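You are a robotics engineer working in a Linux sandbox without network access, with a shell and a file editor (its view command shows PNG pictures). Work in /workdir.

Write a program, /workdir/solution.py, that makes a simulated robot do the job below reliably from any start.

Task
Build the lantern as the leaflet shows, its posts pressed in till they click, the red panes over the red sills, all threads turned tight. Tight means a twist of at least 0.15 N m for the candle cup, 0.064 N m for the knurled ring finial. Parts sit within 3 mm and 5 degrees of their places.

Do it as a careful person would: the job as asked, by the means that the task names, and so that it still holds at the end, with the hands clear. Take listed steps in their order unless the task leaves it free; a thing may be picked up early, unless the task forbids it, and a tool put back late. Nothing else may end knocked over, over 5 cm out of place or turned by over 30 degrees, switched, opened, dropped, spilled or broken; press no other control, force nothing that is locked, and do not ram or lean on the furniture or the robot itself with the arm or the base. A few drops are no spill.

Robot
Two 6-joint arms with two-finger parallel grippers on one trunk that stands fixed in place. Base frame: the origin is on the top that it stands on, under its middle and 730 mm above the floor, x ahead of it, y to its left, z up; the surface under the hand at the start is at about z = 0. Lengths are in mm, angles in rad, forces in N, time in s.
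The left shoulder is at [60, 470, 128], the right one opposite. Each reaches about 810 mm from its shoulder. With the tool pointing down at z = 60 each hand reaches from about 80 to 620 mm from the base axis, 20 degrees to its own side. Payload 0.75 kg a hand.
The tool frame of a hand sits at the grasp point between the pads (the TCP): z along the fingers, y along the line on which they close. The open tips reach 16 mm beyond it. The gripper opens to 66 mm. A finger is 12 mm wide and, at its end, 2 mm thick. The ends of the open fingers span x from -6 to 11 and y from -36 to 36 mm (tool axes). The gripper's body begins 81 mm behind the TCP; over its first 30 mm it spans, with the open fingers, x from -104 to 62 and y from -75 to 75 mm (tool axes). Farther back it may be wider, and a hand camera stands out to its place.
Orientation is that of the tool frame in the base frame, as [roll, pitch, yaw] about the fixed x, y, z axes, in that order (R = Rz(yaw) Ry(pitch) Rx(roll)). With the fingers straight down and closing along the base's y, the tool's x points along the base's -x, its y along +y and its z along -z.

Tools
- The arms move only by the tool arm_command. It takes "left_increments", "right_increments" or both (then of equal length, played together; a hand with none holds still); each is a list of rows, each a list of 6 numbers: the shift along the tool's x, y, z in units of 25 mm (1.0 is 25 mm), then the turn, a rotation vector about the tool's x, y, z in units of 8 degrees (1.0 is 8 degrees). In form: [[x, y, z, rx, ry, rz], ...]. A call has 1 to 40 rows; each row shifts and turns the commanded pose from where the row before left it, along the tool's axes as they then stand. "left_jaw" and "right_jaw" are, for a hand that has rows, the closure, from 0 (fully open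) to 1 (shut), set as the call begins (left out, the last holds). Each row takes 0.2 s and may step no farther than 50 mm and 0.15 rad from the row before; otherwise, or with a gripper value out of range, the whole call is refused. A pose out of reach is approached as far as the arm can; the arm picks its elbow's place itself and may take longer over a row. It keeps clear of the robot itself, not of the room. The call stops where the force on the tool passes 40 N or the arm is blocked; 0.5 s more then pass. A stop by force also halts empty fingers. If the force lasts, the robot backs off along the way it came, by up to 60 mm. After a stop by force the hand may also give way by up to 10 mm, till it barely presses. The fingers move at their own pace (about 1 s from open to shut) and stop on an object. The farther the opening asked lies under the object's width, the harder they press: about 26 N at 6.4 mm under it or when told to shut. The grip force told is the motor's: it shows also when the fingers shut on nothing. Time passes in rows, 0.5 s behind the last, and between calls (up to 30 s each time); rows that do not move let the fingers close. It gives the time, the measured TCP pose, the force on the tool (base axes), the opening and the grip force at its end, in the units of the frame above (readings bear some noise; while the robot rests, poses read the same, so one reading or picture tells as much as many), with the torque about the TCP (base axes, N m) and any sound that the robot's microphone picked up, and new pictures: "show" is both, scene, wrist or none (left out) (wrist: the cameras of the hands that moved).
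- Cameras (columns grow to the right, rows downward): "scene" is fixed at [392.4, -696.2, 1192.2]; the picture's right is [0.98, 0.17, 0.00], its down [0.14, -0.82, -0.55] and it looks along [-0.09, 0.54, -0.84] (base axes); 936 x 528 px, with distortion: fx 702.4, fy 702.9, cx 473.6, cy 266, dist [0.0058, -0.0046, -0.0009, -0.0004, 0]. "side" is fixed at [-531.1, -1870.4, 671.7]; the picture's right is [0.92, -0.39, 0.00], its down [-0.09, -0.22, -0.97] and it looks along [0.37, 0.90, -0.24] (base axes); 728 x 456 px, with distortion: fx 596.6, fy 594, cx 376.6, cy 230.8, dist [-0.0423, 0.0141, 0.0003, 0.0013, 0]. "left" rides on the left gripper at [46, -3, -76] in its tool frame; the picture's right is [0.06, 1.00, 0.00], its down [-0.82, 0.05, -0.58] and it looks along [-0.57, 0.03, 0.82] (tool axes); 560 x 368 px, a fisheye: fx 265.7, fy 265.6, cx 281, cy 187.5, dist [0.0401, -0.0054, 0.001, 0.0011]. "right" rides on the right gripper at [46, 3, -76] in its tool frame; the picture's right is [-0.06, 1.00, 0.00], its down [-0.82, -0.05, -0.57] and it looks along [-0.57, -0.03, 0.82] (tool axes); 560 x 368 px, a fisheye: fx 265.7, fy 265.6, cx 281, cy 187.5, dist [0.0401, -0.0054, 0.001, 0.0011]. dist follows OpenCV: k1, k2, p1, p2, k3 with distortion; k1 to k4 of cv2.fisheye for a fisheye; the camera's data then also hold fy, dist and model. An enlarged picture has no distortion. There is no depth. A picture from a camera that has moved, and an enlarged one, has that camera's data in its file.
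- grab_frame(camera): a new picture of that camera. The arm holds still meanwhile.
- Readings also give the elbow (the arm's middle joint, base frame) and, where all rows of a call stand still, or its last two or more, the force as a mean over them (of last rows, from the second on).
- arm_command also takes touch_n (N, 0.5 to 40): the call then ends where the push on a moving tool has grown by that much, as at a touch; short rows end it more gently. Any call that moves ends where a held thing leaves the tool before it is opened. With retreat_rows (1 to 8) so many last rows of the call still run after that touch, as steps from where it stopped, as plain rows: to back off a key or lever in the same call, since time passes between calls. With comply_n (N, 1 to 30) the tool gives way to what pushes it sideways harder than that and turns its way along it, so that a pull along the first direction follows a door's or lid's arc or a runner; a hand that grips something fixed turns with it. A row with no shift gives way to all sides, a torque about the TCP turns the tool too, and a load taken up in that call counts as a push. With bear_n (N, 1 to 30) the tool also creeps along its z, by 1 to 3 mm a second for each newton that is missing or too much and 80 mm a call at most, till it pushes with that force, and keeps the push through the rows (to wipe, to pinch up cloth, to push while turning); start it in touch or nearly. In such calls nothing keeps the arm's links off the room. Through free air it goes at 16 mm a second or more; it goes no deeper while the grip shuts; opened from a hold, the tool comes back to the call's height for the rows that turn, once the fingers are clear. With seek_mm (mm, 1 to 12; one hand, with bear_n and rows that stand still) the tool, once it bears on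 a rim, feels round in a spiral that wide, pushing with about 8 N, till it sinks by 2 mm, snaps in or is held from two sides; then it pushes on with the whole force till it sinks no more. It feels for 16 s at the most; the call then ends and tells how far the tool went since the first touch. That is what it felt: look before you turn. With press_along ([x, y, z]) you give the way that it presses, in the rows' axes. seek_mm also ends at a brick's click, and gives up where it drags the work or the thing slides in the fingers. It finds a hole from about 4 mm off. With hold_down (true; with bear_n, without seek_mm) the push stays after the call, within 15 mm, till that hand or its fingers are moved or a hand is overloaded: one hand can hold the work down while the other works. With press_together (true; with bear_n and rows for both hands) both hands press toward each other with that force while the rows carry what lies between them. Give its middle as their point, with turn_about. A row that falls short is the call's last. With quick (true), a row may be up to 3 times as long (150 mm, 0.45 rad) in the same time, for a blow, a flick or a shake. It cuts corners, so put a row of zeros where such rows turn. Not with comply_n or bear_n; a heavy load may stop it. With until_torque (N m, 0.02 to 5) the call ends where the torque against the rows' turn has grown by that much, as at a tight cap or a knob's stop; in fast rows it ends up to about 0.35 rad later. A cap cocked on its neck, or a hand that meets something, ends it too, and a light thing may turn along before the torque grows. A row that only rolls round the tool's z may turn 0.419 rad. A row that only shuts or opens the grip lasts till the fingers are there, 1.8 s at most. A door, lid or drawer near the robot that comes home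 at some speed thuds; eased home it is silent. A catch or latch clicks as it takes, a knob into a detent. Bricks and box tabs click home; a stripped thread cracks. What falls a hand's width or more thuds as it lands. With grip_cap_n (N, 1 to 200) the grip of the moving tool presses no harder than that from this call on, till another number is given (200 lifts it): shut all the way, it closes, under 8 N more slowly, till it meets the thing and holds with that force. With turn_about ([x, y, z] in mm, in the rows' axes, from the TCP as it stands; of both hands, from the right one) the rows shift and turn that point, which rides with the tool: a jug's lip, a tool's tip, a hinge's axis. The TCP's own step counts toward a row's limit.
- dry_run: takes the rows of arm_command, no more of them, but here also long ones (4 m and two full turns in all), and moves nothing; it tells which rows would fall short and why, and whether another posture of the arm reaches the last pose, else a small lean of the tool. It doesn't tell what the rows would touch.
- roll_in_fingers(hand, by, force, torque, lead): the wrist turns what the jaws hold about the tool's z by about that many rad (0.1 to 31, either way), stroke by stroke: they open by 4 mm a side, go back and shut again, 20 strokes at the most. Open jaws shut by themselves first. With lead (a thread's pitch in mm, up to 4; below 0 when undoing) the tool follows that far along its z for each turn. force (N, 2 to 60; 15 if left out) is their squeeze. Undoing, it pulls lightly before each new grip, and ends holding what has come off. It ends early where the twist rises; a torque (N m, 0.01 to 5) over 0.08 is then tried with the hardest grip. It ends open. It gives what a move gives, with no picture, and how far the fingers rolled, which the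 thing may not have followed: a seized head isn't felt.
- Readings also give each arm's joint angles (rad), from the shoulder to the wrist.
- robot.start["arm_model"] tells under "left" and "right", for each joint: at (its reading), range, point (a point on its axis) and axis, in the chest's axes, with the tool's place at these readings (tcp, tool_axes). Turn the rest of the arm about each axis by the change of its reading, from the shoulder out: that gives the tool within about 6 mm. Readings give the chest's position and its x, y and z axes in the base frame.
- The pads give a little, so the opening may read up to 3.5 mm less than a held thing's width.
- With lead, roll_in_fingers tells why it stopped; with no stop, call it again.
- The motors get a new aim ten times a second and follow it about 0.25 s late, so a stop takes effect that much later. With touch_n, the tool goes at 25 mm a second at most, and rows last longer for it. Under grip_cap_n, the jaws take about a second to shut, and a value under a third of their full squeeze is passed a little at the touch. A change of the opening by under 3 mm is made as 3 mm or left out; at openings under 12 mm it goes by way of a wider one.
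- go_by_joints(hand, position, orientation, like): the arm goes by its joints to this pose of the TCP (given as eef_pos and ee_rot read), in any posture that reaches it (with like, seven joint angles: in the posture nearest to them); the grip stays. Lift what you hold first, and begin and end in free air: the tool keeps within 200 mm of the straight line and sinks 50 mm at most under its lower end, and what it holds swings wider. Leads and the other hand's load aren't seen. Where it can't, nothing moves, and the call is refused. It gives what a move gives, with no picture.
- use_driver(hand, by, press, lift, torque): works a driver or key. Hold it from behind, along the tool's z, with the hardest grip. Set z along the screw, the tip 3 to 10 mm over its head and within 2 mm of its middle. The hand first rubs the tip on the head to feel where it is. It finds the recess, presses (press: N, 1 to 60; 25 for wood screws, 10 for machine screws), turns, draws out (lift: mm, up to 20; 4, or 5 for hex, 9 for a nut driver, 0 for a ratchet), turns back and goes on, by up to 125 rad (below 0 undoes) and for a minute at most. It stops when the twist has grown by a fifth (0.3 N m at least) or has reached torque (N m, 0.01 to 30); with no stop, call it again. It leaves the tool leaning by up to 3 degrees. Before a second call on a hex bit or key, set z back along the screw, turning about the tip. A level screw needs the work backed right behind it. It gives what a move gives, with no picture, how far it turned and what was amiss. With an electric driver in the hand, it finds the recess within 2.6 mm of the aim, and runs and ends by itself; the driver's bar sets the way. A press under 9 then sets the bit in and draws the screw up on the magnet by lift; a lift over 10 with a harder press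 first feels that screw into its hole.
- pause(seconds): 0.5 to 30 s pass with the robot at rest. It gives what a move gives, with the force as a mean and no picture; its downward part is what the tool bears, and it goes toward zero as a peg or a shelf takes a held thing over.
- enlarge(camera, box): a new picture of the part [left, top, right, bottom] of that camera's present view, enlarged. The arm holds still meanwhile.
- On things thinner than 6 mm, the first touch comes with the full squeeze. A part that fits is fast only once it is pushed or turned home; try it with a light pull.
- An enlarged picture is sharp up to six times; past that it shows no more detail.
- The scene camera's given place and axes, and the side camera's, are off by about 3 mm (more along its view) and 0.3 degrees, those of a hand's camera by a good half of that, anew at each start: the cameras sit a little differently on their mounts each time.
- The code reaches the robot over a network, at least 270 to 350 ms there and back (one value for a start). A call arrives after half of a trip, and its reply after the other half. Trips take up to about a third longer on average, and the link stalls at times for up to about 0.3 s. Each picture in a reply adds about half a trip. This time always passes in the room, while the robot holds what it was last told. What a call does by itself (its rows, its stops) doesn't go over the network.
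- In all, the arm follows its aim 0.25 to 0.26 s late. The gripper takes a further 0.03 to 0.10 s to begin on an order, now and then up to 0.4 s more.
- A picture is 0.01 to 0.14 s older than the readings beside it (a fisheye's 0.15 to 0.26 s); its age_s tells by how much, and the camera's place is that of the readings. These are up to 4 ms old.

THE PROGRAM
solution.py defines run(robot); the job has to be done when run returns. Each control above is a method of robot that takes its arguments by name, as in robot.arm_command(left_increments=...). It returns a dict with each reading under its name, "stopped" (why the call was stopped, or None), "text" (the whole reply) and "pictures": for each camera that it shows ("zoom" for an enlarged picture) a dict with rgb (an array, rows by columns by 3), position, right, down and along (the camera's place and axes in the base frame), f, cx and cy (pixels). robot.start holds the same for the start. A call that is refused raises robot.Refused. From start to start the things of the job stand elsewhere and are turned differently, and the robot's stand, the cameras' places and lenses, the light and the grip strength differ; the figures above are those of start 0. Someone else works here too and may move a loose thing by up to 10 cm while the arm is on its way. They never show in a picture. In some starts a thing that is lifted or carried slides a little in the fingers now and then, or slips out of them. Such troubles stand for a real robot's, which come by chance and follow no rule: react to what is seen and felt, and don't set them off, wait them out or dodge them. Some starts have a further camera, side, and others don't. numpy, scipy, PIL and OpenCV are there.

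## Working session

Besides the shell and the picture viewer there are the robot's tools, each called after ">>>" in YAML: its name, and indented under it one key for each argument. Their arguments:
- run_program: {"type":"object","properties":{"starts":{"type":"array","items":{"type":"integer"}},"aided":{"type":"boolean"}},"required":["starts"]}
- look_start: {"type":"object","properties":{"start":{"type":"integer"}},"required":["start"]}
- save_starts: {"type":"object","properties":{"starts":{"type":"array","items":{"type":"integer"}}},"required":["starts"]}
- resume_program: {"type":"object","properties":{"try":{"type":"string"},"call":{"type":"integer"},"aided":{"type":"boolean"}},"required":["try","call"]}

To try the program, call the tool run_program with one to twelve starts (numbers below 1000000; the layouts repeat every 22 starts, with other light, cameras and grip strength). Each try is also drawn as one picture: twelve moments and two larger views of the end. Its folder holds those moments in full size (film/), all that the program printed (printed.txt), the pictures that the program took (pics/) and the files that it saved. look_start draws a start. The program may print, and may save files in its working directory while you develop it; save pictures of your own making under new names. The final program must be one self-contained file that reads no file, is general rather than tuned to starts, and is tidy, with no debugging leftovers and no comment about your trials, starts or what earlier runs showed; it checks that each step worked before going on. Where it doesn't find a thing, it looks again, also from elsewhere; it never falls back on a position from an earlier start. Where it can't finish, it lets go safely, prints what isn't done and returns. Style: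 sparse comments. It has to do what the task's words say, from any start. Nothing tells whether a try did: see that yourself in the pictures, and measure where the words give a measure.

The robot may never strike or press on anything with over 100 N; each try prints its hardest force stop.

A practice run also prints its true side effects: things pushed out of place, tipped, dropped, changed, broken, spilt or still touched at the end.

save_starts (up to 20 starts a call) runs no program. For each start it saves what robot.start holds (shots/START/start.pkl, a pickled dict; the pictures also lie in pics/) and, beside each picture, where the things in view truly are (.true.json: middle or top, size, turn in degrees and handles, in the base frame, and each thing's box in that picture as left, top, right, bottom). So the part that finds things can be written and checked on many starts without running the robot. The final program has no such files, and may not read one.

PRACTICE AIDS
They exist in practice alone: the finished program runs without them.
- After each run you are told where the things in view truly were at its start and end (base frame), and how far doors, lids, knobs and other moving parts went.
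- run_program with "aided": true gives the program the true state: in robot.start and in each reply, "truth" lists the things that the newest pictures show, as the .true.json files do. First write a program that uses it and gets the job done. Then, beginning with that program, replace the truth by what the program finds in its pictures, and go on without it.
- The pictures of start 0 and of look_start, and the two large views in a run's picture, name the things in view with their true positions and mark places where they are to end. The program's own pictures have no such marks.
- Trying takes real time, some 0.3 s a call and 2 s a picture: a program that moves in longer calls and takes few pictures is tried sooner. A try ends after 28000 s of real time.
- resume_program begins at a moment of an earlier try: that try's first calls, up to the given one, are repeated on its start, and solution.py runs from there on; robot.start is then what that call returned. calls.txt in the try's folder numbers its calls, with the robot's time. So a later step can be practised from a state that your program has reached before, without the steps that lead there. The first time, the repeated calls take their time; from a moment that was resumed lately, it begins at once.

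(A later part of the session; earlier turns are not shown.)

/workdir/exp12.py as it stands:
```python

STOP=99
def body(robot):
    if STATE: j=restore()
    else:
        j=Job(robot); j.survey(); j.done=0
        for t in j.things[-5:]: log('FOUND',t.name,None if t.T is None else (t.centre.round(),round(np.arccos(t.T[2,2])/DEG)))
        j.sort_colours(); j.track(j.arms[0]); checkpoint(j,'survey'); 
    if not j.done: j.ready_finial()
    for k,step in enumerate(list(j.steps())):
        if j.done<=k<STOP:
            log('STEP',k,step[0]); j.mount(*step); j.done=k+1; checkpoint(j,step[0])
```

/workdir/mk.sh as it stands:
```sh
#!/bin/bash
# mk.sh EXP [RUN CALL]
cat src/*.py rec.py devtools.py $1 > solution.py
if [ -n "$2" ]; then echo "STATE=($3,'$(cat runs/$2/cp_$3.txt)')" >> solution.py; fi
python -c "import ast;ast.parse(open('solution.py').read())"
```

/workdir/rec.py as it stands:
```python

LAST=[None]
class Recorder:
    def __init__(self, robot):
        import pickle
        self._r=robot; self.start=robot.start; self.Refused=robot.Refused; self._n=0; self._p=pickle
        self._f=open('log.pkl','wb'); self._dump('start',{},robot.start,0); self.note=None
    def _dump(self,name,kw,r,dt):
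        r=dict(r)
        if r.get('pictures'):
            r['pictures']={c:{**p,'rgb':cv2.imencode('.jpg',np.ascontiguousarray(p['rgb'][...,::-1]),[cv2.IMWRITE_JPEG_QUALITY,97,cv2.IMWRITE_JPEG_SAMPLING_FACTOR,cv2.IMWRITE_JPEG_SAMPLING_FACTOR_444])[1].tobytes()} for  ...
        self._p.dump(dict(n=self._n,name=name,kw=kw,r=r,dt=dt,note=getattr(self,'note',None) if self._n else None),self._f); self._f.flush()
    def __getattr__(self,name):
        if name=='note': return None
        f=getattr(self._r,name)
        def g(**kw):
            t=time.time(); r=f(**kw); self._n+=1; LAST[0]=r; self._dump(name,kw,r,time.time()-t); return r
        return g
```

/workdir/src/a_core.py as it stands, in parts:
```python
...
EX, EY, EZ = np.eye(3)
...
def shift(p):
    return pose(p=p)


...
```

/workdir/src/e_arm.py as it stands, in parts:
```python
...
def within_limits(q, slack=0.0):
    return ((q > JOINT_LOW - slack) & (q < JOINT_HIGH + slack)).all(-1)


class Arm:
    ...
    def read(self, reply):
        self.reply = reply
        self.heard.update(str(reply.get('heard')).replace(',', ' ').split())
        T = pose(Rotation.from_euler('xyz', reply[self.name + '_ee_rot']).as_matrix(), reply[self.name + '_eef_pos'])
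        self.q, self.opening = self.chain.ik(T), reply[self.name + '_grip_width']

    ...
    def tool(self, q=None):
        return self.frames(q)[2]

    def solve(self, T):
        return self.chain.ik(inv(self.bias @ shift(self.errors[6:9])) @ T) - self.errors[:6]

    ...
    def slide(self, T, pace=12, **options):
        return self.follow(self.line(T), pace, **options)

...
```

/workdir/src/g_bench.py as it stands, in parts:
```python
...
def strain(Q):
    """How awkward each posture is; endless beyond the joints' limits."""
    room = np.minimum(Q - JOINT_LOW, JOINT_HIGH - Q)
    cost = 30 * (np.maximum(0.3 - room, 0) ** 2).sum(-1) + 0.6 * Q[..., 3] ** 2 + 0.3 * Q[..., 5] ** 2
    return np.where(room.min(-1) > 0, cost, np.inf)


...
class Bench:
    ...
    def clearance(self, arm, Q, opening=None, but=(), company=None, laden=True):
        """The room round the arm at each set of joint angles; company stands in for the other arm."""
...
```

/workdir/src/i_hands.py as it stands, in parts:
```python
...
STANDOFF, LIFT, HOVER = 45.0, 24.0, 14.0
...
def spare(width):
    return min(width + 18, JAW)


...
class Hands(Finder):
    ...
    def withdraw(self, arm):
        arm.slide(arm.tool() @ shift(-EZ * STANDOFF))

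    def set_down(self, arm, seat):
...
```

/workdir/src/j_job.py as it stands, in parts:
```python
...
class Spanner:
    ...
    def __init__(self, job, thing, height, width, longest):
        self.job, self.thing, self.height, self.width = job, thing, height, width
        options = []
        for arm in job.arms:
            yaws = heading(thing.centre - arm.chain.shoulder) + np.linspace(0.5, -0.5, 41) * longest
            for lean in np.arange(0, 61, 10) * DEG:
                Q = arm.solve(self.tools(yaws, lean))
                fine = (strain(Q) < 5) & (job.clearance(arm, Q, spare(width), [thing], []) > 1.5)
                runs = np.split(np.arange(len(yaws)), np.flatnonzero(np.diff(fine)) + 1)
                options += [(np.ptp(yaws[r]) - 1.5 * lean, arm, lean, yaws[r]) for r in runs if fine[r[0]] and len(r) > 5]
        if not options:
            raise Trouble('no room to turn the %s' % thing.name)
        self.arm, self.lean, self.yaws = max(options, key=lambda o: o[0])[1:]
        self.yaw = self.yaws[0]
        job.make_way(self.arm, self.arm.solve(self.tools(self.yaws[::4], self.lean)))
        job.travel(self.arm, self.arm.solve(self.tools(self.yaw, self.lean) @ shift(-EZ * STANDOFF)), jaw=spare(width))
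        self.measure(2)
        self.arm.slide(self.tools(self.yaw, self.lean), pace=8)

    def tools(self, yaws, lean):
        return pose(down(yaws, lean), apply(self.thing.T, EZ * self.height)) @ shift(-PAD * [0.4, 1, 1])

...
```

```bash
cd /workdir && cat t7.py && python - <<'E'
import re
p='src/i_hands.py'; s=open(p).read()
s=s.replace("""        arm.slide(arm.tool() @ shift(-EZ * STANDOFF))
""","""        ends = arm.tool() @ shift(np.outer(np.arange(5, STANDOFF + 1, 5), -EZ))
        arm.slide(ends[max(np.cumprod(within_limits(arm.solve(ends), 0.08)).sum() - 1, 0)])
""")
open(p,'w').write(s)
p='src/j_job.py'; s=open(p).read()
s=s.replace("""                Q = arm.solve(self.tools(yaws, lean))
                fine = (strain(Q) < 5) & (job.clearance(arm, Q, spare(width), [thing], []) > 1.5)
""","""                Q, before = (arm.solve(self.tools(yaws, lean) @ shift(-EZ * back)) for back in (0, 25))
                fine = (strain(Q) < 5) & within_limits(before) & (job.clearance(arm, Q, spare(width), [thing], []) > 1.5)
""")
s=s.replace("self.tools(self.yaw, self.lean) @ shift(-EZ * STANDOFF)), jaw","self.tools(self.yaw, self.lean) @ shift(-EZ * 25)), jaw")
open(p,'w').write(s)
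E
export OMP_NUM_THREADS=1 OPENBLAS_NUM_THREADS=1; (python sim.py 0 1 2 3 4 5 6 7 8 9 10 > o1.txt 2>&1 &) ; python sim.py 11 12 13 14 15 16 17 18 19 20 21 > o2.txt 2>&1; sleep 20; cat o1.txt o2.txt
```

```text
from dev import *
def state(i):
    j=Job(Fake(start_of(i))); B=true_board(i); j.things=kit_at(B); j.board,j.base=j.things[:2]; th=truth(i); rng=np.random.default_rng(i); d={}
    for name,kind in (('dome',DOMES),('ring',RINGS),('candle',CANDLES),('cup',CUPS),('finial',FINIALS)):
        tr=[t for t in th if t['name'].endswith(name)]
        if tr: t=tr[0]; c=np.array(t['centre']); R=rz(t['yaw']*DEG if name!='candle' else rng.uniform(0,7))@rx(t.get('tilt',0)*DEG)
        else: c=apply(B,[rng.uniform(-220,-110),rng.uniform(-140,120),12]); R=rz(rng.uniform(0,7))@rx(103*DEG)
        if name=='ring': R=B[:3,:3]@rz(30*DEG)
        T=pose(R,c-R@kind.shape.middle); T[2,3]=max(j.ground(c),3*(name=='dome'))-(kind.shape.corners@R[2]).min()
        d[name]=Thing(name,kind.shape,T,kind); j.things.append(d[name])
    return j,d
if __name__=='__main__':
  for i in map(int,sys.argv[1:]):
    j,d=state(i); s='%2d'%i; t0=time.time(); base=j.base
    def go(t,local,depth,drop=0):
        global s
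        seat=Seat(base,local,depth,[],20,drop); p=j.plan(t,seat,j.arms)
        s+=' %s:'%t.name[:3]+('NONE' if p is None else '%s%d%s'%(p[0].name[0],np.arccos(-p[1][2,2])/DEG,'e' if p[2]==58 else ''))
        t.T=seat.poses[0]
    go(d['cup'],pose(rz(around(24)),EZ*8.8),7.6); go(d['candle'],pose(rz(around(24)),EZ*23),16)
    for k,t in zip((5,4,0,3,1,2),j.things[2:8]): t.T=base.T@pose(np.eye(3),polar(68,k*60*DEG,POST_FOOT))
    panes=j.things[8:14]
    for a,t in zip((60,300,180,0,120,240),panes):
        s+=' %d'%a; go(t,pose(rz((a-30)*DEG+around(2)),polar(SILL_CIRCLE,(a-30)*DEG,SILL_TOP)),111,28)
    go(d['ring'],pose(rz(around(6)),EZ*125.7),9); go(d['dome'],pose(rz(around(6)),EZ*127.7),7); go(d['finial'],pose(rz(around(24)),EZ*212.7),8)
    print(s,'%.0fs'%(time.time()-t0),flush=True)
 0 0s|l20 (l0/4.4)|r30|l20|l20|l20|l20|l20|l20|l20 v0|l50 v3|r60 v10|l30 v0|l50 v10|r40 v0|l0|l20|l90 (l0/2.5) 16s
 1 r100 5s|l0 (l0/4.4)|r50|l20|l20|l20|l20|l20|l20|l40 v0|r60 v10|r40 v0|r30 v0|r40 v0|r20 v0|l0|l20|l90 (l30/2.1) 26s
 2 0s|l10 (l0/4.4)|r60|l20|l20|l20|l20|l20|l20|l30 v0|l50 v3|r50 v3|r30 v0|r50 v3|r30 v0|l0|l20|l90 (l20/2.5) 16s
 3 0s|l10 (r0/4.4)|r10|l30|l30|l20|l20|l20|l20|l50 v3|r20 v0|r40 v0|r20 v0|r30 v0|r20 v0|l0|l30|l60 (r40/2.5) 18s
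 4 0s|l10 (l0/4.4)|r70|l20|l20|l20|l20|l20|l20|l30 v0|l50 v10|r50 v3|r30 v0|r40 v0|r30 v0|l0|l20|l80 (l20/2.4) 17s
 5 l110 6s|l10 (l0/4.4)|r20|l20|l20|l20|l20|l20|l20|l40 v0|l60 v10|r50 v3|r30 v0|r50 v3|r30 v0|l0|l20|r80 (l30/2.5) 35s
 6 0s|l30 (l0/4.4)|r50|l20|l20|l20|l20|l20|l30|l40 v0|r60 v10|r40 v0|r20 v0|r40 v0|r20 v0|l0|l20|r80 (l20/2.2) 33s
 7 l100 5s|l30 (l0/4.4)|r20|l20|l20|l20|l20|l20|l20|l30 v0|l50 v10|r50 v3|r30 v0|r50 v3|r30 v0|l0|l20|r70 (l20/2.4) 28s
 8 0s|l0 (l0/4.4)|r60|l20|l20|l20|l20|l20|l20|l30 v0|l50 v10|r60 v10|r40 v0|r50 v3|r40 v0|l0|l20|l70 (l10/2.4) 21s
 9 TROUBLE no way to grip the finial ['ready_finial', 'lay_out'] 21s
10 l110 6s|l10 (l0/4.4)|r20|l20|l20|l20|l20|l20|l20|l30 v0|l50 v3|r60 v10|r40 v0|r60 v10|r40 v0|l0|l20|l70 (l0/2.5) 24s
11 TROUBLE no way to grip the finial ['ready_finial', 'lay_out'] 18s
12 l100 8s|l10 (l0/4.4)|r10|l20|l20|l20|l20|l20|l20|l30 v0|l50 v3|r50 v3|r20 v0|r40 v0|r30 v0|l0|l20|l70 (l0/2.5) 29s
13 l110 6s|l0 (l0/4.4)|r20|l20|l20|l20|l20|l20|l20|l30 v0|l50 v3|r50 v3|r30 v0|r50 v3|r30 v0|l0|l20|l70 (l10/2.5) 22s
14 TROUBLE no way to grip the finial ['ready_finial', 'lay_out'] 18s
15 r100 4s|l20 (l0/4.4)|r60|l20|l20|l20|l20|l20|l20|l40 v0|l60 v10|r50 v3|r30 v0|r50 v3|r30 v0|l0|l20|l80 (l20/2.5) 31s
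16 r130 6s|l0 (l0/4.4)|r20|l20|l20|l20|l20|l20|l20|l30 v0|l50 v3|r50 v3|r30 v0|r50 v3|r30 v0|l0|l20|r70 (l0/2.5) 23s
17 0s|l0 (l0/4.4)|r60|l20|l20|l20|l20|l20|l20|l40 v0|l60 v10|r50 v3|r30 v0|r50 v3|r30 v0|l0|l20|l70 (l20/2.4) 18s
18 r100 7s|l10 (l0/4.4)|r20|l20|l20|l20|l20|l20|l20|l40 v0|r40 v0|r40 v0|r20 v0|r40 v0|r20 v0|l0|l20|r70 (l30/2.5) 26s
19 r100 6s|l10 (l0/4.4)|r20|l20|l20|l20|l20|l20|l20|l30 v0|l50 v3|r50 v3|r30 v0|r50 v3|r30 v0|l0|l20|l90 (l20/2.5) 23s
20 TROUBLE no way to grip the finial ['ready_finial', 'lay_out'] 18s
21 0s|l0 (l0/4.4)|r20|l20|l20|l20|l20|l20|l20|l40 v0|l60 v10|r50 v3|r30 v0|r40 v0|r30 v0|l0|l20|l80 (l30/2.4) 22s
```

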